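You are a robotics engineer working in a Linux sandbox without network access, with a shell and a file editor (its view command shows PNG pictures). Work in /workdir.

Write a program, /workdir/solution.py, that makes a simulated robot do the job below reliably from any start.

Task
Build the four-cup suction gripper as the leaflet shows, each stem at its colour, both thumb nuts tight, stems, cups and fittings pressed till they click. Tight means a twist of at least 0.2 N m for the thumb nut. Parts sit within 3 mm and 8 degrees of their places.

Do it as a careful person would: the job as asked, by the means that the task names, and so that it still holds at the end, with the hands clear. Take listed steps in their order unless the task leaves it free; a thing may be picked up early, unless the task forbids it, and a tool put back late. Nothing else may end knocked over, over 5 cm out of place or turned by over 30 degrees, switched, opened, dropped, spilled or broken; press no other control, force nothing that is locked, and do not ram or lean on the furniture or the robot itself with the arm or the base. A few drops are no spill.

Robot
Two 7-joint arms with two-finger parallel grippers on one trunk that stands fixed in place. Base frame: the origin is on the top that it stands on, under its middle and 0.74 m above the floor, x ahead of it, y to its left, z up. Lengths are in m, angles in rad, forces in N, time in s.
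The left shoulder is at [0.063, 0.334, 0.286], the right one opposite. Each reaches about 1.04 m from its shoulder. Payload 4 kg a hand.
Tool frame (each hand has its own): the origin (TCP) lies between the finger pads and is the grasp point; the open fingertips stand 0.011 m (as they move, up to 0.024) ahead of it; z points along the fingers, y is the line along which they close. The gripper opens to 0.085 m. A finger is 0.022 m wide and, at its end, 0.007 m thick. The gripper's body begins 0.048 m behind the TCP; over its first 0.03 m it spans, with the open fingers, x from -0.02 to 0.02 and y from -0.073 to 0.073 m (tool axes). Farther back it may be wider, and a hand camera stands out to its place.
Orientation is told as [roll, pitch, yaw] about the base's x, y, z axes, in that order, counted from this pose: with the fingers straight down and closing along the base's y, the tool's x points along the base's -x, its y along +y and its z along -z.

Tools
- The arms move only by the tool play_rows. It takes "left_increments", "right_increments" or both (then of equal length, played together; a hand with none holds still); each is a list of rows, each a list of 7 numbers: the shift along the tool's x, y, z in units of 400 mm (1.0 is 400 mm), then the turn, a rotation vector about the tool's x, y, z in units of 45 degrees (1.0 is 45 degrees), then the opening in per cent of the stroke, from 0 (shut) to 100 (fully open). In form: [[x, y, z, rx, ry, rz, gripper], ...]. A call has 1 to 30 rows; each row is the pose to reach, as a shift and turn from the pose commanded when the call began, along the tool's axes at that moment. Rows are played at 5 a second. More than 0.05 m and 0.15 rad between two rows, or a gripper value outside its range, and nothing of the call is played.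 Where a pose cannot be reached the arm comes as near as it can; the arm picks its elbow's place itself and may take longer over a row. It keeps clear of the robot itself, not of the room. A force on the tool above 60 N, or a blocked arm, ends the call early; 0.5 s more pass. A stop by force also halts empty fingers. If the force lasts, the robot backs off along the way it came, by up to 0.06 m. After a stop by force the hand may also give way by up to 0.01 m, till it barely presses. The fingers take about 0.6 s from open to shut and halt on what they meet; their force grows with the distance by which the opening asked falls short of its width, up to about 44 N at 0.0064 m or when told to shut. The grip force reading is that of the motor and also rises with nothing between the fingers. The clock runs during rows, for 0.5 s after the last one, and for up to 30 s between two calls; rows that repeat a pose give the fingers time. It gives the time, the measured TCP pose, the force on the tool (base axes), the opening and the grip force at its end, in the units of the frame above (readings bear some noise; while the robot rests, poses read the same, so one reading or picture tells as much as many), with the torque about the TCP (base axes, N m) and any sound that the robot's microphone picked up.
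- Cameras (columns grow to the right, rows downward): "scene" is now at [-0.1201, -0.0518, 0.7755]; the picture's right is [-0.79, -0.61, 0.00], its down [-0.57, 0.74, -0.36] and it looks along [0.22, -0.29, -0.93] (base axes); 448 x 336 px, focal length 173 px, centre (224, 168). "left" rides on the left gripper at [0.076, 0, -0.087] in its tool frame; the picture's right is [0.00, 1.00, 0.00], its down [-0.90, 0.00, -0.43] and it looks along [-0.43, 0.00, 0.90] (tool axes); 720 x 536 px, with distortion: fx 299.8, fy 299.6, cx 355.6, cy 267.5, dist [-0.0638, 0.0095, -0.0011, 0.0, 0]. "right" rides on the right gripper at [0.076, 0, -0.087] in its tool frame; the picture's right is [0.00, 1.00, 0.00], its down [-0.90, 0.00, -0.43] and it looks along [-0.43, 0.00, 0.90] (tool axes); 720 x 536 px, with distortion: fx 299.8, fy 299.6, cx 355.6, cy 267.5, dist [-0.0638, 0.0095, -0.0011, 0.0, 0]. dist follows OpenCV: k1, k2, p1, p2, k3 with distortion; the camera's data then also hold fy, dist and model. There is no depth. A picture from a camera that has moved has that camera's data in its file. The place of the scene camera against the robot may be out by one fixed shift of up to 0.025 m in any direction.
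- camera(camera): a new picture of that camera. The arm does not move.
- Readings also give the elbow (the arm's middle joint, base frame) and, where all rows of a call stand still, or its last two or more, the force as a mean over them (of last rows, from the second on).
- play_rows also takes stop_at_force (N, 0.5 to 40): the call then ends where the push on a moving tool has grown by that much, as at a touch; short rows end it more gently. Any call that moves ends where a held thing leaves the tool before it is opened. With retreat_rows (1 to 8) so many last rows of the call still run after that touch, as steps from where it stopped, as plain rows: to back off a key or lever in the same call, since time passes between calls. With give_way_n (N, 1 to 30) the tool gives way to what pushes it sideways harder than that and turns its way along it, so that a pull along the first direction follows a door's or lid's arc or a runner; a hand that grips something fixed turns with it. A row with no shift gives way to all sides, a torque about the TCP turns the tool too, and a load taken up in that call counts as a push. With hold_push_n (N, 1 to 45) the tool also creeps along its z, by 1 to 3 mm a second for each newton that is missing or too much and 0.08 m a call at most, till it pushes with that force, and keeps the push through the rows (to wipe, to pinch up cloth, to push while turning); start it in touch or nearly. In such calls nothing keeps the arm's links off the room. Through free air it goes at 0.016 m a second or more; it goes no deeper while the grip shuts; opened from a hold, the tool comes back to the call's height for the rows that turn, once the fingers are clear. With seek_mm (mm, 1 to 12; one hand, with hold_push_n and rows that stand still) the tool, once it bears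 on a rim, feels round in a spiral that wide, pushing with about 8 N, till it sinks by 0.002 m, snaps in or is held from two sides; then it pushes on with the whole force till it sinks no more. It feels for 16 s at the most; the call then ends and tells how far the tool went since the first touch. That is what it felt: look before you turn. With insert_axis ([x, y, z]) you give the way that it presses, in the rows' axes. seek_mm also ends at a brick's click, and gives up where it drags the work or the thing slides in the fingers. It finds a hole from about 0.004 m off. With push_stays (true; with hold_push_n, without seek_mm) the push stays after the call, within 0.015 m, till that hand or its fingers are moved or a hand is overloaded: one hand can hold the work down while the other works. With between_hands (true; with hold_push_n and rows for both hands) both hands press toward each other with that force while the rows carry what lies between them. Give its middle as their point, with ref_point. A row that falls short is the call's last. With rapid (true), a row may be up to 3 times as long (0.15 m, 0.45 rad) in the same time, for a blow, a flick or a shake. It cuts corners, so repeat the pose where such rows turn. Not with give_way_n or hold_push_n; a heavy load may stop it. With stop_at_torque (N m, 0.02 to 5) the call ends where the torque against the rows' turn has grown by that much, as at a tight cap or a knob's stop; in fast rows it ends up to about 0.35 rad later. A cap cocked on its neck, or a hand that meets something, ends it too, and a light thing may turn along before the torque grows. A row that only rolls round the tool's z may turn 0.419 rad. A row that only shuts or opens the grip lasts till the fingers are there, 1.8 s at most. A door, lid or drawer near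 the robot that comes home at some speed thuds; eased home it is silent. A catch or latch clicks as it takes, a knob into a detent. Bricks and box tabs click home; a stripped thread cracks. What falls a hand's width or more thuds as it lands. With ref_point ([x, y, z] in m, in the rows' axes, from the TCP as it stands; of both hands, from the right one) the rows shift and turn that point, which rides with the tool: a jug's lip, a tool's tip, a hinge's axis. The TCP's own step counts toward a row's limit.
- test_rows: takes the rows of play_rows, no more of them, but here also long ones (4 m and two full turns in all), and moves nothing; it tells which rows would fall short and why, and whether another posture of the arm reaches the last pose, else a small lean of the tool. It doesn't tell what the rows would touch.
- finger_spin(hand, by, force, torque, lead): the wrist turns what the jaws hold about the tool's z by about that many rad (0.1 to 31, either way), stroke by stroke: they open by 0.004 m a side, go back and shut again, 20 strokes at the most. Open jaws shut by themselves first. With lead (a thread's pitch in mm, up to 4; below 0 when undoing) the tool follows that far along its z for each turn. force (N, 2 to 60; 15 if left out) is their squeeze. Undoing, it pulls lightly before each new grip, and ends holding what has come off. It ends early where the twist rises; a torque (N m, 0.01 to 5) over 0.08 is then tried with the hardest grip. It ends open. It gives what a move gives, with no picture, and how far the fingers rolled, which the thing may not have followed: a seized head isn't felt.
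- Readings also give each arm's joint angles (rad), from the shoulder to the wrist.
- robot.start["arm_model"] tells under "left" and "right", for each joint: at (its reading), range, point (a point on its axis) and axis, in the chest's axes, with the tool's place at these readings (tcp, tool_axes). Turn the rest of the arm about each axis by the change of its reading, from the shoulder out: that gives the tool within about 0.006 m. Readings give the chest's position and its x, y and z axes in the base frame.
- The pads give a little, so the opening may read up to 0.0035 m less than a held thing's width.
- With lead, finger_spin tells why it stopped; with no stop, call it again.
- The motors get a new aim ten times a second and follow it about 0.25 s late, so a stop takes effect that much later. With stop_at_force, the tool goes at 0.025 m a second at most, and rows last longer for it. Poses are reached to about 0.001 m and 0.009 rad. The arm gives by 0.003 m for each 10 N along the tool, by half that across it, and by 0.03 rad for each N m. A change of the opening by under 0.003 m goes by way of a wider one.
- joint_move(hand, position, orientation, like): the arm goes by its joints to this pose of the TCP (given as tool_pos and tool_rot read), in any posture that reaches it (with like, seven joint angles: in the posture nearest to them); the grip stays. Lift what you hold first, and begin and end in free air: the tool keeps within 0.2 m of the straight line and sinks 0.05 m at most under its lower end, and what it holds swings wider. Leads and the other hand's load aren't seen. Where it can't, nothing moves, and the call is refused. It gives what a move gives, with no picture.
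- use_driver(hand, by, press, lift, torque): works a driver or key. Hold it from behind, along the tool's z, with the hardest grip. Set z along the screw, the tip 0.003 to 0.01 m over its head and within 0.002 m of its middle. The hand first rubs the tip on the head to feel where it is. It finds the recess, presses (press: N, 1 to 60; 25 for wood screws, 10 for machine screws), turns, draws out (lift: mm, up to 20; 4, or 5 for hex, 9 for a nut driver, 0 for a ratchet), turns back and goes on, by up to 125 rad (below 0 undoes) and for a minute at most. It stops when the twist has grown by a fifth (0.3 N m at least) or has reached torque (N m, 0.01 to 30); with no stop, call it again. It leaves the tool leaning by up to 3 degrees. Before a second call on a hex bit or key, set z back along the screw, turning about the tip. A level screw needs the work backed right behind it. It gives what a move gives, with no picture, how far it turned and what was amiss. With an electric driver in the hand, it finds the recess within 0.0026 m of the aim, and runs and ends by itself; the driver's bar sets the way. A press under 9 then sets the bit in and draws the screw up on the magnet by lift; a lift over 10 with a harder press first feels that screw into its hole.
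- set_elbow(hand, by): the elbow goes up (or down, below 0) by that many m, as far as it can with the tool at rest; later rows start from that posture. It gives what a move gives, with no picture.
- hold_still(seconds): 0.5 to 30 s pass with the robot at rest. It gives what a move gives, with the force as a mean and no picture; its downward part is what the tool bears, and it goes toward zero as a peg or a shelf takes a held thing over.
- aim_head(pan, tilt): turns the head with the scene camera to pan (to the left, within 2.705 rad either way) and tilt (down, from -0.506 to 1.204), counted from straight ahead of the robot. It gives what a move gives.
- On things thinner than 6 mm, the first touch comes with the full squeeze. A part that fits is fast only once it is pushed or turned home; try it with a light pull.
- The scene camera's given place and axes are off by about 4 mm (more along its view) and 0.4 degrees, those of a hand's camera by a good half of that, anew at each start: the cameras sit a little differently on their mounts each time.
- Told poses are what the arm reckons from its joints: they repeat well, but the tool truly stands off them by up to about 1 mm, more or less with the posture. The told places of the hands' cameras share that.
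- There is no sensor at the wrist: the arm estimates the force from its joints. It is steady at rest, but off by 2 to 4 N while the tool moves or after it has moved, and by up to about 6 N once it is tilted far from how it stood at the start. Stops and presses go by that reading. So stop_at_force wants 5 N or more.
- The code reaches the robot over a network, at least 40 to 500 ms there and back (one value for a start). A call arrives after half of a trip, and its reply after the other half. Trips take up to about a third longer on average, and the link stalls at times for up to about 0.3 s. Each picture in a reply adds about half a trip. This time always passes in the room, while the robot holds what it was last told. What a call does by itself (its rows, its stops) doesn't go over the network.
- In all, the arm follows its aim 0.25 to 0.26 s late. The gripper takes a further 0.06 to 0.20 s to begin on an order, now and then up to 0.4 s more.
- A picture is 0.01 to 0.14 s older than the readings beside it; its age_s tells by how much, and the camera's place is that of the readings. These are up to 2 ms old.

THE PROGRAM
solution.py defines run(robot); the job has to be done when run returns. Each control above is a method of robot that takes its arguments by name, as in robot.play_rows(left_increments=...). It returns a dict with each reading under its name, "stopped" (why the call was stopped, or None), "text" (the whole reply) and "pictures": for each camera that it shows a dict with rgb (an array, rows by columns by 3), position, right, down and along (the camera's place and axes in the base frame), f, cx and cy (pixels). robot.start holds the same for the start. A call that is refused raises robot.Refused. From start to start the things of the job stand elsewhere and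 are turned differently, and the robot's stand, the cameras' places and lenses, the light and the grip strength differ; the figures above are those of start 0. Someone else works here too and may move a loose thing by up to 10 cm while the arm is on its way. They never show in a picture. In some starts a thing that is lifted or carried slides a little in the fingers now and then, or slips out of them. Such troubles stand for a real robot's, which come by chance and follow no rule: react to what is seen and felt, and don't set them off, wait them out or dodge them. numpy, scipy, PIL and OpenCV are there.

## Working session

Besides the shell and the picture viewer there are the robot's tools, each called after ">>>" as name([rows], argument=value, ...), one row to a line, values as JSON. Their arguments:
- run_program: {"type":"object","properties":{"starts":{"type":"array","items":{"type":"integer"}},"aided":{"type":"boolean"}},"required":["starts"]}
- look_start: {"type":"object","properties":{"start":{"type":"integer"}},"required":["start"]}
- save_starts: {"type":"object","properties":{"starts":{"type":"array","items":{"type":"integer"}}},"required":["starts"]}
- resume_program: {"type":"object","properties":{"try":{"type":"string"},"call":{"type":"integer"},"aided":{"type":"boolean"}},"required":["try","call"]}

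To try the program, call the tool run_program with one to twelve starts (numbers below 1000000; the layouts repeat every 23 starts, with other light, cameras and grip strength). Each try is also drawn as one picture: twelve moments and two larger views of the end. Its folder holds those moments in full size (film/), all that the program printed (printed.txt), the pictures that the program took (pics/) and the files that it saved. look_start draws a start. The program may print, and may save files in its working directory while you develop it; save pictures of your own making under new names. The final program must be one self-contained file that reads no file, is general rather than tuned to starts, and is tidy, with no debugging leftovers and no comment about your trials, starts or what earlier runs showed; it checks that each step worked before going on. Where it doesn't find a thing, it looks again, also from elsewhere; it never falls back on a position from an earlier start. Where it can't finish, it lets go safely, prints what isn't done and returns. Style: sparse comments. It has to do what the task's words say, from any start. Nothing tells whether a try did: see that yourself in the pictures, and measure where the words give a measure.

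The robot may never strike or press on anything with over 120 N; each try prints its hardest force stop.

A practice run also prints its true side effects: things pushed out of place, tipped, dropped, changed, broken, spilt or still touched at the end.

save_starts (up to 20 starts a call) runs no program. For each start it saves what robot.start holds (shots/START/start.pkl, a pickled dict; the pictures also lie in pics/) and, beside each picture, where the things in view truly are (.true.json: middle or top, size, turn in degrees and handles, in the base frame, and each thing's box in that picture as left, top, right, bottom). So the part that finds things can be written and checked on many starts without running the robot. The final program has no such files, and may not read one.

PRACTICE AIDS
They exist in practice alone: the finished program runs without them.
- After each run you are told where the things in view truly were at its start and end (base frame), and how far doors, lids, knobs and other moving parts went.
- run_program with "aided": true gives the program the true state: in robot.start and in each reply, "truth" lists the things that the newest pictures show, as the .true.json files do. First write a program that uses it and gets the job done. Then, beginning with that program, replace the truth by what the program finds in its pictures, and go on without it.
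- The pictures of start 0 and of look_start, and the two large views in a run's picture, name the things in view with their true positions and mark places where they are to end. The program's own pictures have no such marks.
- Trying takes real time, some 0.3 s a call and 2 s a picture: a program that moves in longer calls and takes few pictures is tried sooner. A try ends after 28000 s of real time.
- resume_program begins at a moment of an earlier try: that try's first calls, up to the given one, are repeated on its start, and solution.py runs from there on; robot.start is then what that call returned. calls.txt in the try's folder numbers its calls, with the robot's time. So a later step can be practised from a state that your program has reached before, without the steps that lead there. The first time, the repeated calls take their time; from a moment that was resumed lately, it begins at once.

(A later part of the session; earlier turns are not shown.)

View /tmp/m.png

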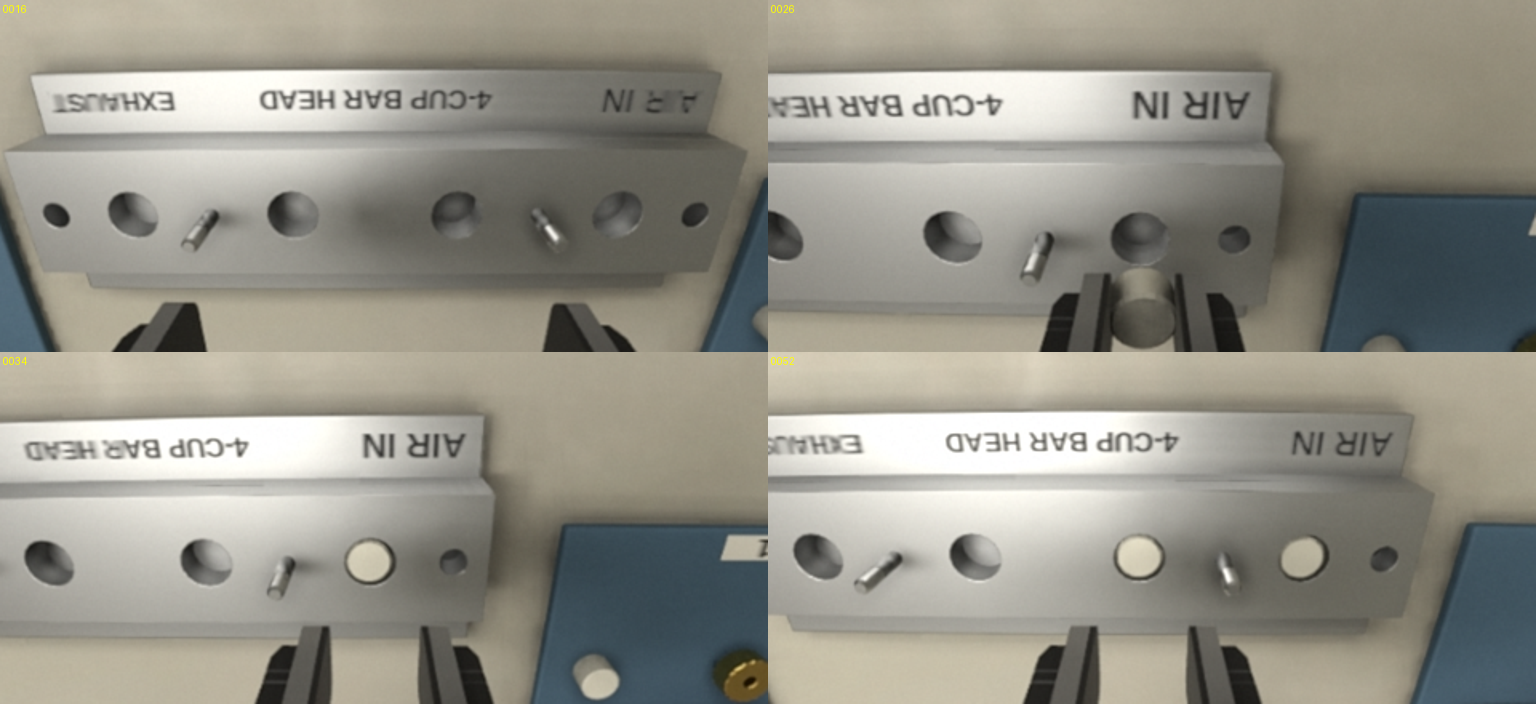

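```bash
cd /workdir && ls -la . src dev runs && cat build.sh
```

```text
.:
total 76
drwxr-xr-x  9 agent agent  4096 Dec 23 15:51 .
drwxr-xr-x 22 root  root   4096 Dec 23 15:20 ..
drwxr-xr-x  2 agent agent  4096 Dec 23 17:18 __pycache__
-rwxr-xr-x  1 agent agent   290 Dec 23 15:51 build.sh
drwxr-xr-x  3 agent agent  4096 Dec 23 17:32 dev
drwxr-xr-x  2 agent agent  4096 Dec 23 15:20 pics
drwxr-xr-x 24 agent agent  4096 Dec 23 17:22 runs
drwxr-xr-x 25 agent agent  4096 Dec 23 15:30 shots
-rw-r--r--  1 agent agent 24816 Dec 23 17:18 solution.py
drwxr-xr-x  2 agent agent  4096 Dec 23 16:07 src
drwxr-xr-x  3 agent agent  4096 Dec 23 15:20 start0

dev:
total 1216
drwxr-xr-x 3 agent agent    4096 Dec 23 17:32 .
drwxr-xr-x 9 agent agent    4096 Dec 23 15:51 ..
drwxr-xr-x 2 agent agent    4096 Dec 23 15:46 __pycache__
-rw-r--r-- 1 agent agent 1160643 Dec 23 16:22 cache.pkl
-rw-r--r-- 1 agent agent    1690 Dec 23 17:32 col.py
-rw-r--r-- 1 agent agent    2373 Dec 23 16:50 dbg.py
-rw-r--r-- 1 agent agent    1965 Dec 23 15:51 e1.py
-rw-r--r-- 1 agent agent    4766 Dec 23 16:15 e2.py
-rw-r--r-- 1 agent agent    1755 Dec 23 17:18 e3.py
-rw-r--r-- 1 agent agent     895 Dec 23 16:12 e4.py
-rw-r--r-- 1 agent agent    1211 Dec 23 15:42 kin.py
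-rw-r--r-- 1 agent agent     715 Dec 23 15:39 mont.py
-rw-r--r-- 1 agent agent    3174 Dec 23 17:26 off.py
-rw-r--r-- 1 agent agent   20688 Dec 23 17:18 sol.py
-rw-r--r-- 1 agent agent    1613 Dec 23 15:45 x.py

runs:
total 96
drwxr-xr-x 24 agent agent 4096 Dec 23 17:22 .
drwxr-xr-x  9 agent agent 4096 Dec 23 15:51 ..
drwxr-xr-x  3 agent agent 4096 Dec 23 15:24 002_start1
drwxr-xr-x  4 agent agent 4096 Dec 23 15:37 004_start1
drwxr-xr-x  4 agent agent 4096 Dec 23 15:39 005_start1
drwxr-xr-x  4 agent agent 4096 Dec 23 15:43 006_start1
drwxr-xr-x  4 agent agent 4096 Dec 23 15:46 007_start1
drwxr-xr-x  5 agent agent 4096 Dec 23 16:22 008_start8
drwxr-xr-x  5 agent agent 4096 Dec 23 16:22 009_start8
drwxr-xr-x  3 agent agent 4096 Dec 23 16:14 010_start8
drwxr-xr-x  5 agent agent 4096 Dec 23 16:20 011_start8
drwxr-xr-x  5 agent agent 4096 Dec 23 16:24 012_start8
drwxr-xr-x  5 agent agent 4096 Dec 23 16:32 013_start8
drwxr-xr-x  5 agent agent 4096 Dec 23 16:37 014_start8
drwxr-xr-x  5 agent agent 4096 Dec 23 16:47 015_start8
drwxr-xr-x  5 agent agent 4096 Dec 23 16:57 016_start8
drwxr-xr-x  5 agent agent 4096 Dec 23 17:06 017_start8
drwxr-xr-x  5 agent agent 4096 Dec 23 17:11 018_start8
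drwxr-xr-x  5 agent agent 4096 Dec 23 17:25 019_start23
drwxr-xr-x  5 agent agent 4096 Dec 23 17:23 019_start24
drwxr-xr-x  5 agent agent 4096 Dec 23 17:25 019_start25
drwxr-xr-x  5 agent agent 4096 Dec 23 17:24 019_start26
drwxr-xr-x  5 agent agent 4096 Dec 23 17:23 019_start27
drwxr-xr-x  5 agent agent 4096 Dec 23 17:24 019_start28

src:
total 36
drwxr-xr-x 2 agent agent 4096 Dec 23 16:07 .
drwxr-xr-x 9 agent agent 4096 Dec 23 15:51 ..
-rw-r--r-- 1 agent agent 1676 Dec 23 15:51 a_geom.py
-rw-r--r-- 1 agent agent 3927 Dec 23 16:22 b_shot.py
-rw-r--r-- 1 agent agent 7351 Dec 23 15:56 c_fit.py
-rw-r--r-- 1 agent agent 2993 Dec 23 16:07 d_kit.py
-rw-r--r-- 1 agent agent 4741 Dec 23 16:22 e_arm.py
#!/bin/bash
# build.sh            -> final solution.py from src/
# build.sh exp.py     -> src/ + dev/dbg.py + exp.py
cd /workdir
if [ -z "$1" ]; then cat src/*.py > solution.py; else cat src/*.py dev/dbg.py "$@" > solution.py; fi
cat src/*.py > dev/sol.py
python3 -m py_compile solution.py
```

```bash
cd /workdir && cat src/a_geom.py src/b_shot.py src/c_fit.py
```

```text
"""Builds the four-cup suction gripper in the order of its leaflet."""
import itertools
from dataclasses import dataclass, field

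import cv2
import numpy as np
from scipy import ndimage
from scipy.spatial.transform import Rotation

MM = 0.001
DEG = np.pi / 180
UP = np.array([0.0, 0.0, 1.0])


class Trouble(Exception):
    pass


# ---------------------------------------------------------------- poses (4 x 4)

def frame(position=(0, 0, 0), rotvec=(0, 0, 0)):
    pose = np.eye(4)
    pose[:3, :3] = cv2.Rodrigues(np.array(rotvec, float))[0]
    pose[:3, 3] = position
    return pose


def flat(x, y, z=0.0, yaw=0.0):
    return frame((x, y, z), (0, 0, yaw))


def tool_at(position, yaw, pitch=0.0, roll=0.0):
    pose = frame(position)
    pose[:3, :3] = Rotation.from_euler("xyz", (roll, pitch, yaw)).as_matrix() @ np.diag([-1.0, 1, -1])
    return pose


def inverse(pose):
    out = np.eye(4)
    out[:3, :3] = pose[:3, :3].T
    out[:3, 3] = -pose[:3, :3].T @ pose[:3, 3]
    return out


def apply(pose, points):
    return np.asarray(points, float) @ pose[:3, :3].T + pose[:3, 3]


def shifted(pose, shift):
    return frame(shift) @ pose


def raised(pose, height):
    return shifted(pose, UP * height)


def at_height(pose, z):
    return raised(pose, z - pose[2, 3])


def rotvec_of(pose):
    return Rotation.from_matrix(pose[:3, :3]).as_rotvec()


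def yaw_of(pose):
    return np.arctan2(-pose[0, 1], pose[1, 1])


def wrap(angle):
    return (angle + np.pi) % (2 * np.pi) - np.pi


def norm(vector):
    return float(np.linalg.norm(vector))


def apart(a, b):
    return norm(a[:3, 3] - b[:3, 3])


def apart_flat(a, b):
    return norm(a[:2, 3] - b[:2, 3])


# ---------------------------------------------------------------- pictures

class Shot:
    """A hand camera's picture together with the tool pose that it was taken from."""

    def __init__(self, picture, eye, tool, opening):
        self.eye, self.tool, self.opening = eye, tool, opening
        self.rgb = np.asarray(picture["rgb"])[..., :3].astype(np.float32)
        self.focal = np.array([picture["f"], picture.get("fy", picture["f"])])
        self.centre = np.array([picture["cx"], picture["cy"]]) - 0.5
        self.dist = np.array(picture.get("dist", np.zeros(5)), float)
        self.size = np.array(self.rgb.shape[1::-1])
        self.smooth = cv2.GaussianBlur(self.rgb, (0, 0), 0.8)
        level = 25 + cv2.GaussianBlur(self.rgb.mean(2), (0, 0), 12)[..., None]
        self.slope = [cv2.Sobel(self.smooth, -1, dx, 1 - dx, scale=1 / 8) / level for dx in (1, 0)]
        self.free = self.beside_fingers()

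    def beside_fingers(self):
        free = np.ones(self.rgb.shape[:2], np.float32)
        half, tip = self.opening / 2, finger_reach(self.opening)
        pad = [(x, half + y, tip + z) for x in (-0.012, 0.012)
               for y, z in ((-0.0005, 0.001), (0.009, 0.001), (0.015, -0.015), (0.016, -0.04), (0, -0.04))]
        link = [(x, half + y, tip + z) for x in (-0.014, 0.016)
                for y, z in ((0.003, -0.040), (0.031, -0.044), (0.08, -0.065), (0.0, -0.07))]
        for corners, side in itertools.product((pad, link), (1, -1)):
            pixels = self.project(np.array(corners) * (1, side, 1), self.eye.mount)
            cv2.fillConvexPoly(free, cv2.convexHull(pixels.round().astype(np.int32)), 0)
        palm = int(self.project((0.0, 0.0, -0.045), self.eye.mount)[1])
        free[:4] = free[palm:] = free[:, :4] = free[:, -4:] = 0
        return free

    @property
    def camera(self):
        return self.tool @ self.eye.mount

    def project(self, points, camera=None):
        local = apply(inverse(self.camera if camera is None else camera), points)
        depth = np.maximum(local[..., 2], 1e-3)
        x, y = local[..., 0] / depth, local[..., 1] / depth
        k1, k2, p1, p2, k3 = self.dist
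        r2 = np.minimum(x * x + y * y, 4.0)
        radial = 1 + r2 * (k1 + r2 * (k2 + r2 * k3))
        u = x * radial + 2 * p1 * x * y + p2 * (r2 + 2 * x * x)
        v = y * radial + p1 * (r2 + 2 * y * y) + 2 * p2 * x * y
        return np.stack([u, v], -1) * self.focal + self.centre

    def rays(self, pixels):
        seen = (np.asarray(pixels, float).reshape(-1, 1, 2) - self.centre) / self.focal
        plane = cv2.undistortPointsIter(seen, np.eye(3), self.dist, None, None, (1, 20, 0))[:, 0]
        return np.c_[plane, np.ones(len(plane))] @ self.camera[:3, :3].T

    def on_level(self, pixels, z):
        rays, origin = self.rays(pixels), self.camera[:3, 3]
        return origin + rays * ((z - origin[2]) / np.minimum(rays[:, 2:], -1e-3))


class Eye:
    """Where a hand camera sits on its tool: as told, and as calibrated."""

    def __init__(self, picture, tool):
        self.told = inverse(tool) @ camera_pose(picture)
        self.mount = self.told.copy()


def finger_reach(opening):
    """How far the fingertips stand ahead of the TCP."""
    return np.sqrt(0.0572 ** 2 - (opening / 2 - 0.0053) ** 2) - 0.033


def camera_pose(picture):
    pose = frame(picture["position"])
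    axes = np.column_stack([picture[key] for key in ("right", "down", "along")])
    pose[:3, :3] = Rotation.from_matrix(axes).as_matrix()
    return pose


def sample(image, pixels):
    """Bilinear lookup; zero outside the image."""
    grid = np.clip(pixels, -9, 9999).astype(np.float32).reshape(-1, 2)
    padded = np.r_[grid, np.zeros((-len(grid) % 512 or 512, 2), np.float32)].reshape(-1, 512, 2)
    values = cv2.remap(image, padded, None, cv2.INTER_LINEAR)
    return values.reshape((-1,) + image.shape[2:])[:len(grid)].reshape(pixels.shape[:-1] + image.shape[2:])


# ---------------------------------------------------------------- edge models

class Shape:
    """The edges and solids of a thing in its own frame, given in mm."""

    def __init__(self):
        self.points, self.tangents = np.zeros((0, 3)), np.zeros((0, 3))
        self.cones, self.boxes, self.profiles = [], [], []

    def edge(self, points, tangents):
        self.points = np.r_[self.points, points * MM]
        self.tangents = np.r_[self.tangents, np.broadcast_to(tangents, points.shape)]
        return self

    def ring(self, radius, z, x=0.0):
        angle = np.linspace(0, 2 * np.pi, int(10 + 2.7 * radius), endpoint=False)
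        cos, sin = np.cos(angle), np.sin(angle)
        return self.edge(np.c_[x + radius * cos, radius * sin, z + 0 * cos], np.c_[-sin, cos, 0 * cos])

    def rectangle(self, length, width, z, x=0.0, y=0.0, spacing=4.1):
        corners = np.array([(x + i * length / 2, y + j * width / 2, z) for i, j in ((1, 1), (-1, 1), (-1, -1), (1, -1))])
        for a, b in zip(corners, np.roll(corners, 1, 0)):
            count = int(norm(b - a) / spacing) + 1
            self.edge(a + np.outer((np.arange(count) + 1) / (count + 1), b - a), (b - a) / norm(b - a))
        return self

    def box(self, length, width, foot, top, spacing=4.1):
        self.boxes.append(np.array([(0, 0, (foot + top) / 2), (length / 2, width / 2, (top - foot) / 2)]) * MM)
        return self.rectangle(length, width, top, spacing=spacing)

    def turned(self, profile, x=0.0):
        """A solid of revolution from (radius, z) pairs, foot first; only its outline counts as an edge."""
        profile = np.array(profile, float)
        self.profiles.append((x * MM, profile * MM))
        for a, b in zip(profile, profile[1:]):
            count = int((b[1] - a[1]) / 1.3)
            self.cones += [(x * MM, *((a + (b - a) * (k + 0.5) / count) * MM), (b[0] - a[0]) / (b[1] - a[1]))
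                           for k in range(count)]
        return self

    def contour(self, eye):
        if not self.cones:
            return self.points, self.tangents
        x, radius, z, slope = np.array(self.cones * 2).T
        side = np.repeat((1, -1), len(self.cones))
        grazing = (radius + slope * (eye[2] - z)) / np.hypot(eye[0] - x, eye[1] + 1e-9)
        angle = np.arctan2(eye[1], eye[0] - x) + side * np.arccos(np.clip(grazing, -1, 1))
        radius = np.where(abs(grazing) < 1, radius, 0)
        cos, sin = np.cos(angle), np.sin(angle)
        return (np.r_[self.points, np.c_[x + radius * cos, radius * sin, z]],
                np.r_[self.tangents, np.c_[slope * cos, slope * sin, 1 + 0 * z]])

    def contains(self, points, margin):
        inside = np.zeros(points.shape[:-1], bool)
        for middle, half in self.boxes:
            inside |= (abs(points - middle) < half + margin).all(-1)
        for x, profile in self.profiles:
            z = points[..., 2]
            radius = np.interp(z, profile[:, 1], profile[:, 0])
            inside |= ((np.hypot(points[..., 0] - x, points[..., 1]) < radius + margin)
                       & (z > profile[0, 1] - margin) & (z < profile[-1, 1] + margin))
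        return inside

    def hides(self, points, eye, margin=-0.15 * MM):
        towards = (eye - points) / np.linalg.norm(eye - points, axis=1, keepdims=True)
        steps = np.r_[0.6:6:0.9, 6:100:2.0] * MM
        return self.contains(points[:, None] + towards[:, None] * steps[:, None], margin).any(1)


@dataclass
class Sight:
    """One shape at a supposed pose in one picture; others are the (shape, pose) that may hide it."""
    shot: Shot
    shape: Shape
    pose: np.ndarray
    others: tuple = ()
    camera: np.ndarray = None

    def __post_init__(self):
        if self.camera is None:
            self.camera = self.shot.camera
        self.eye = apply(inverse(self.pose), self.camera[:3, 3])
        self.points, self.tangents = self.shape.contour(self.eye)
        self.pixels = self.shot.project(apply(self.pose, self.points), self.camera)

    def normals(self):
        along = self.shot.project(apply(self.pose, self.points + 1e-4 * self.tangents), self.camera) - self.pixels
        return along[:, ::-1] * (1, -1) / (np.linalg.norm(along, axis=1, keepdims=True) + 1e-12)

    def visible(self):
        index = np.flatnonzero(sample(self.shot.free, self.pixels) > 0.99)
        index = index[~self.shape.hides(self.points[index], self.eye)]
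        for shape, pose in self.others:
            into = inverse(pose) @ self.pose
            index = index[~shape.hides(apply(into, self.points[index]), apply(into, self.eye), 0)]
        return index

    def edges(self, index, reach):
        """For each model point: its normal, the distance to the likeliest edge along it, and that edge's weight."""
        normals = self.normals()[index]
        offsets = np.arange(-reach - 0.5, reach + 0.6, 0.5)
        pixels = self.pixels[index, None] + normals[:, None] * offsets[:, None]
        strength = edge_strength(self.shot, pixels, normals[:, None])
        before, middle, after = strength[:, :-2], strength[:, 1:-1], strength[:, 2:]
        peak = (middle >= before) & (middle > after) & (sample(self.shot.free, pixels[:, 1:-1]) > 0.99)
        merit = peak * np.sqrt(middle) * np.exp(-0.7 * (offsets[1:-1] / reach) ** 2)
        best = (np.arange(len(index)), merit.argmax(1))
        a, b, c = before[best], middle[best], after[best]
        distance = offsets[1:-1][best[1]] + 0.25 * np.clip((a - c) / np.minimum(a - 2 * b + c, -1e-9), -1, 1)
        return normals, distance, peak[best] * np.clip((b - FAINT_EDGE) / (CLEAR_EDGE - FAINT_EDGE), 0, 1)


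FAINT_EDGE, CLEAR_EDGE = 0.02, 0.07


def edge_strength(shot, pixels, normals):
    across = sample(shot.slope[0], pixels) * normals[..., :1] + sample(shot.slope[1], pixels) * normals[..., 1:]
    return np.linalg.norm(across, axis=-1)


def fit(scene, spread, reaches=(5, 3, 2, 1.5, 1.5), start=None):
    """Finds the parameters that lay the sights of scene(parameters) on the pictures' edges.

    spread is how far each parameter is expected from zero. Returns them with the share of edge points that agree.
    """
    spread = np.array(spread, float)
    values = np.zeros(len(spread)) if start is None else np.array(start, float)
    for reach in reaches:
        sights = scene(values)
        indices = [sight.visible() for sight in sights]
        if sum(map(len, indices)) < 10:
            return values, 0.0
        normals, distance, weight = map(np.concatenate, zip(*(s.edges(i, reach) for s, i in zip(sights, indices))))

        def across(others):
            return (np.concatenate([s.pixels[i] for s, i in zip(others, indices)]) * normals).sum(1)

        jacobian = np.column_stack([across(scene(values + 1e-5 * unit)) - across(sights)
                                    for unit in np.eye(len(values))]) / 1e-5
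        step, prior = np.zeros(len(values)), 1 / spread ** 2
        for scale in np.geomspace(reach, max(reach / 5, 0.5), 5):
            trust = weight / (1 + ((distance - jacobian @ step) / scale) ** 2) ** 2
            step = np.linalg.solve(jacobian.T * trust @ jacobian + np.diag(prior),
                                   jacobian.T @ (trust * distance) - prior * values)
        values = values + step
    return values, float(np.mean(weight * (abs(distance - jacobian @ step) < 1.0)))
```

```bash
cd /workdir && cat src/d_kit.py src/e_arm.py dev/dbg.py dev/off.py
```

```text
# ---------------------------------------------------------------- the kit (mm; x runs from AIR IN to EXHAUST)

PORTS = (-96, -32, 32, 96)
STUDS = (-64, 64)
AIR_IN, EXHAUST = -128, 128
BODY_TOP, GASKET_TOP, PLATE_TOP, STUD_TOP = 34, 38, 48, 61
SPIGOT, SHOULDER = 9, 45


def body_shape():
    shape = Shape().box(284, 54, 0, BODY_TOP).box(283, 103, 0, 8, spacing=8.2)
    for x in PORTS:
        shape.ring(10, BODY_TOP, x)
    for x in (AIR_IN, EXHAUST):
        shape.ring(5.25, BODY_TOP, x)
    for x in STUDS:
        shape.turned([(3, BODY_TOP), (3, STUD_TOP - 1)], x).ring(3, STUD_TOP - 1, x)
    return shape


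def sheet_shape(thickness, port_radius):
    shape = Shape().box(228, 52, 0, thickness)
    for x in (0, *PORTS):
        shape.ring(port_radius, thickness, x)
    for x in STUDS:
        shape.ring(3.4, thickness, x)
    return shape


def plate_shape():
    shape = sheet_shape(10, 5.1)
    for x in PORTS:
        shape.rectangle(25.3, 12.3, 10.2, x, -18, spacing=2.3)
    return shape


def round_shape(profile, rings):
    shape = Shape().turned(profile)
    for radius, z in rings:
        shape.ring(radius, z)
    return shape


@dataclass(frozen=True, eq=False)
class Kind:
    name: str
    shape: Shape
    height: float
    width: float    # where the fingers hold it
    tips: float     # height of the fingertips over its foot
    stands: float   # height of its foot in the kit


SPIGOT_PROFILE = [(4, 0), (4.8, 0.9), (4.8, SPIGOT)]
BODY = body_shape()
GASKET = Kind("gasket", sheet_shape(4, 5.95), 4, 52, -3, 20)
PLATE = Kind("port plate", plate_shape(), 10, 52, 0.5, 20)
PLUG = Kind("filter plug", round_shape([(8, 0), (8.9, 0.8), (8.9, 13.4), (8.2, 14)], [(8.9, 0.8), (8.9, 13.4)]),
            14, 18, 6.5, 8)
NUT = Kind("thumb nut", round_shape([(7, 0), (7, 4), (12.1, 4), (12.1, 15)], [(7, 0), (12.1, 4.2), (12.1, 14.9), (3.5, 15)]),
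           15, 24.5, 4, 8)
COUPLER = Kind("hose coupler", round_shape(SPIGOT_PROFILE + [(8.6, 9), (8.6, 16), (8, 16), (8, 37.5), (7.5, 37.5), (7.5, 39.5)],
                                           [(4.8, 0.7), (8, 16), (7.5, 39.5), (4, 39.5)]), 40, 16, 26, 11)
SENSOR = Kind("vacuum sensor", round_shape(SPIGOT_PROFILE + [(10.3, 9), (10.3, 32.5), (3.8, 32.5), (3.8, 34.6)],
                                           [(4.8, 0.7), (10.3, 9.2), (10.3, 32.5), (3.8, 34.6)]), 35, 21, 16, 11)
SILENCER = Kind("brass silencer", round_shape(SPIGOT_PROFILE + [(8.6, 9), (8.6, 15), (7.8, 15), (6.2, 42.2)],
                                              [(4.8, 0.7), (6.2, 42.2)]), 43, 14.5, 26, 11)
STEM = Kind("cup stem", round_shape(SPIGOT_PROFILE + [(7.9, 9), (7.9, 44.4), (3.4, 44.4), (3.4, 52)],
                                    [(4.8, 0.7), (7.9, 9.3), (7.9, 44.4), (3.4, 52)]), 53, 16, 30, 11)
CUP = Kind("bellows cup", round_shape([(8.2, 0), (8.2, 11), (13.3, 16), (10, 20), (14.3, 24), (11, 27.5), (17, 33.9)],
                                      [(8.2, 0), (13.3, 16), (14.3, 24), (17, 33.9)]), 34, 34, 12, 8)


# ---------------------------------------------------------------- arms

STROKE = 0.085
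SCATTER = np.diag(np.repeat((0.4 * MM, 0.0015), 3) ** 2)
INNER_REACH = 0.235


class Link:
    """The robot and its latest readings."""

    def __init__(self, robot):
        self.robot, self.state = robot, robot.start

    def call(self, name, **arguments):
        reply = getattr(self.robot, name)(**arguments)
        if "clock" in reply:
            self.state = reply
        return reply


class Arm:
    def __init__(self, link, hand):
        self.link, self.hand = link, hand
        self.lose_aim()
        self.grip = STROKE
        self.shoulder = np.add(link.state["arm_model"][hand]["point"][0], link.state["chest position"])[:2]
        self.eye = Eye(link.state["pictures"][hand], self.pose)

    def read(self, name):
        return self.link.state[f"{self.hand}_{name}"]

    @property
    def pose(self):
        roll, pitch, yaw = self.read("tool_rot")
        return tool_at(self.read("tool_pos"), yaw, pitch, roll)

    @property
    def opening(self):
        return self.read("opening")

    @property
    def force(self):
        return np.array(self.read("ft_force"))

    def rows(self, poses):
        steps = [inverse(self.aim) @ pose for pose in poses]
        percent = float(np.clip(100 * self.grip / STROKE, 0, 100))
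        rows = [[*(step[:3, 3] / 0.4), *(rotvec_of(step) / (np.pi / 4)), percent] for step in steps]
        return {f"{self.hand}_increments": np.array(rows).tolist()}

    def play(self, poses, free=True, **options):
        reply = self.link.call("play_rows", **self.rows(poses), **options)
        if reply["stopped"] or "hold_push_n" in options or "out of reach" in reply["text"]:
            self.lose_aim()
        else:
            self.follow_aim(poses[-1], free)
        return reply

    def lose_aim(self):
        self.aim, self.doubt = self.pose, np.diag(np.repeat((2 * MM, 0.01), 3) ** 2)

    def follow_aim(self, aim, free):
        """Rows count from the commanded pose, which is not told: filter it from the readings in free air."""
        lever = np.eye(6)
        lever[:3, 3:] = np.cross(np.eye(3), self.aim[:3, 3] - aim[:3, 3])
        self.aim, self.doubt = aim, lever @ self.doubt @ lever.T + SCATTER / 100
        if free:
            error = np.r_[self.pose[:3, 3] - aim[:3, 3], rotvec_of(self.pose @ inverse(aim))]
            weight = np.linalg.inv(self.doubt + SCATTER)
            if error @ weight @ error > 40:
                return self.lose_aim()
            change = self.doubt @ weight @ error
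            self.doubt = self.doubt - self.doubt @ weight @ self.doubt
            self.aim = frame(aim[:3, 3] + change[:3], change[3:]) @ shifted(aim, -aim[:3, 3])

    def path(self, goals, step, turn=0.14):
        poses, here = [], self.aim
        for goal in goals:
            shift, spin = goal[:3, 3] - here[:3, 3], rotvec_of(inverse(here) @ goal)
            count = int(max(norm(shift) / step, norm(spin) / turn)) + 1
            poses += [shifted(here, shift * k) @ frame(rotvec=spin * k) for k in np.arange(1, count + 1) / count]
            here = goal
        return poses

    def move(self, *goals, step=0.045, rest=0, **options):
        poses = self.path(goals, step) + [goals[-1]] * rest
        while len(poses) > 22:
            reply = self.play(poses[:20], free=False)
            poses = poses[20:]
            if reply["stopped"]:
                return reply
        return self.play(poses, **options)

    def travel(self, goal, height, rest=1):
        """Up to the height, round the shoulder to the goal, and down."""
        start, end = (at_height(pose, max(height, pose[2, 3])) for pose in (self.aim, goal))
        turn = wrap(yaw_of(end) - 2.6) - wrap(yaw_of(start) - 2.6)
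        lean = rotvec_of(inverse(flat(0, 0, 0, turn) @ start) @ end)
        inner = min(INNER_REACH, *(norm(pose[:2, 3] - self.shoulder) for pose in (start, end)))
        count = int(max(apart(start, end) / 0.036, (abs(turn) + norm(lean)) / 0.135)) + 1
        poses = [start]
        for k in np.arange(1, count + 1) / count:
            pose = flat(0, 0, 0, k * turn) @ start @ frame(rotvec=k * lean)
            pose[:3, 3] = (1 - k) * start[:3, 3] + k * end[:3, 3]
            out = pose[:2, 3] - self.shoulder
            pose[:2, 3] = self.shoulder + out * max(1, inner / norm(out))
            poses.append(pose)
        return self.move(*poses, goal, rest=rest)

    def set_grip(self, width, **options):
        self.grip = width
        return self.play([self.aim], **options)

    def look(self):
        picture = self.link.call("camera", camera=self.hand)["pictures"][self.hand]
        return Shot(picture, self.eye, self.pose, self.opening)


# ---- development only
import pickle as _pk, os as _os
np.set_printoptions(precision=4, suppress=True, linewidth=170)
_call = Link.call
LOG = []
VERBOSE = [True]
def _logged(self, name, **a):
    r = _call(self, name, **a)
    n = len(LOG) + 1
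    h = a.get('hand') or a.get('camera') or ('left' if 'left_increments' in a else 'right')
    rec = {k: v for k, v in r.items() if k != 'pictures'}
    rec.update(n=n, name=name, args=a, hand=h)
    if name == 'camera':
        pic = dict(r['pictures'][h]); _os.makedirs('my', exist_ok=True)
        cv2.imwrite(f'my/{n:04d}.png', np.asarray(pic.pop('rgb'))[..., ::-1], [cv2.IMWRITE_PNG_COMPRESSION, 1])
        rec['pic'] = pic; rec['state'] = {k: v for k, v in self.state.items() if k not in ('pictures', 'truth')}
    LOG.append(rec)
    with open('log.pkl', 'ab') as f: _pk.dump(rec, f)
    if 'clock' in r:
        extra = {k: v for k, v in r.items() if not k.startswith(('left_', 'right_', 'chest', 'left joints', 'right joints', 'head')) and k not in ('text', 'truth', 'pictures', 'clock') and not k.startswith('stopped in') and v is not None}
        if extra.get('stopped'): extra['stopped'] = extra['stopped'].replace('stopped in ', '').replace(' (right hand)', '').replace('the force on the tool changed by as much as was asked', 'force').replace('the torque grew by the amount asked', 'torque').split('; the commanded pose')[0]
        opt = {k: v for k, v in a.items() if 'increments' not in k and k != 'hand'}
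        line = f"#{n} {r['clock']} {h[0]} {'' if name == 'play_rows' else name} {opt or ''} p{[round(1000 * v, 1) for v in r[h + '_tool_pos']]} r{r[h + '_tool_rot']} F{r[h + '_ft_force']} T{r[h + '_torque']} o{r[h + '_opening']} g{r[h + '_grip_force']} {extra or ''}"
    else:
        line = f"#{n} {name} {h} {r['text'] if name != 'camera' else ''}"
    with open('trace.txt', 'a') as f: f.write(line + '\n')
    if VERBOSE[0]: print(line)
    return r
Link.call = _logged
def truth(link, name):
    for r in reversed([link.robot.start] + LOG):
        t = [t for t in r.get('truth', []) if t['name'] == name]
        if t: return t
    return []
def tpose(t): return flat(t['centre'][0], t['centre'][1], t['foot_top_z'][0], t['yaw'] * DEG)
def note(*a):
    line = ' '.join(str(x) for x in a)
    with open('trace.txt', 'a') as f: f.write('   ' + line + '\n')
    if VERBOSE[0]: print('  ', line)

import sys, pickle, glob, os
sys.path.insert(0,'/workdir/dev')
from sol import *
np.set_printoptions(precision=4, suppress=True, linewidth=170)
def rundir(n): return glob.glob(f'/workdir/runs/{n[0]:03d}_start{n[1]}' if isinstance(n,tuple) else f'/workdir/runs/{int(n):03d}_*')[0]
def load(n):
    d=rundir(n); out=[]
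    with open(d+'/log.pkl','rb') as f:
        while True:
            try: out.append(pickle.load(f))
            except EOFError: break
    return out
class Run:
    def __init__(s,n): s.d=rundir(n); s.log=load(n); s.eyes={}; s.c={}
    def tool(s,n):
        r=s.log[n-1]; h=r['hand']; st=r.get('state',r); a=st[h+'_tool_rot']
        return tool_at(st[h+'_tool_pos'],a[2],a[1],a[0])
    def shot(s,n):
        if n in s.c: return s.c[n]
        r=s.log[n-1]; h=r['hand']; pic=dict(r['pic']); pic['rgb']=cv2.imread(f'{s.d}/my/{n:04d}.png')[...,::-1]
        if h not in s.eyes:
            s.eyes[h]=Eye(pic,s.tool(n))
            if os.path.exists(f'{s.d}/eye_{h}.pkl'): s.eyes[h].told,s.eyes[h].mount=pickle.load(open(f'{s.d}/eye_{h}.pkl','rb'))
        if len(s.c)>40: s.c.clear()
        s.c[n]=Shot(pic,s.eyes[h],s.tool(n),r['state'][h+'_opening']); s.c[n].n=n; return s.c[n]
    def cams(s,h='right'): return [r['n'] for r in s.log if r['name']=='camera' and r['hand']==h]
def draw(sights,zoom=3,box=None,pad=12,mask=False,size=None,label=None):
    sh=sights[0].shot if not isinstance(sights,Shot) else sights
    if isinstance(sights,Shot): sights=[]
    px=[s.pixels[s.visible()] for s in sights]
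    if box is None:
        a=np.concatenate(px) if px else np.zeros((0,2))
        box=(0,0,720,536) if len(a)==0 else (max(0,int(a[:,0].min())-pad),max(0,int(a[:,1].min())-pad),min(720,int(a[:,0].max())+pad),min(536,int(a[:,1].max())+pad))
    if size: zoom=min(size[0]/(box[2]-box[0]),size[1]/(box[3]-box[1]))
    im=sh.rgb.copy()
    if mask: im[...,2]+=60*(1-sh.free)
    im=cv2.resize(np.clip(im[box[1]:box[3],box[0]:box[2]],0,255).astype(np.uint8),None,fx=zoom,fy=zoom,interpolation=cv2.INTER_CUBIC)
    for p in px:
        for u,v in p: cv2.circle(im,(int(((u-box[0]+.5)*zoom-.5)*8),int(((v-box[1]+.5)*zoom-.5)*8)),8,(255,0,255),-1,cv2.LINE_AA,3)
    cv2.putText(im,label or str(getattr(sh,'n','')),(2,12),0,0.45,(255,255,0),1)
    return im
def mont(ims,cols,out='/tmp/m.png'):
    h=max(i.shape[0] for i in ims); w=max(i.shape[1] for i in ims)
    W=np.zeros((h*((len(ims)+cols-1)//cols),w*cols,3),np.uint8)
    for k,i in enumerate(ims): W[k//cols*h:k//cols*h+i.shape[0],k%cols*w:k%cols*w+i.shape[1]]=i
    cv2.imwrite(out,W[...,::-1])
class FShape(Shape):
    def ring(self, radius, z, x=0.0):
        angle = np.linspace(0, 2 * np.pi, 30, endpoint=False); cos, sin = np.cos(angle), np.sin(angle)
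        return self.edge(np.c_[x + radius * cos, radius * sin, z + 0 * cos], np.c_[-sin, cos, 0 * cos])
    def turned(self, profile, x=0.0):
        profile = np.array(profile, float); self.profiles.append((x * MM, profile * MM))
        for a, b in zip(profile, profile[1:]):
            if a[1]!=b[1]: self.cones += [(x * MM, *((a + (b - a) * (k + 0.5) / 5) * MM), (b[0] - a[0]) / (b[1] - a[1])) for k in range(5)]
        return self
```

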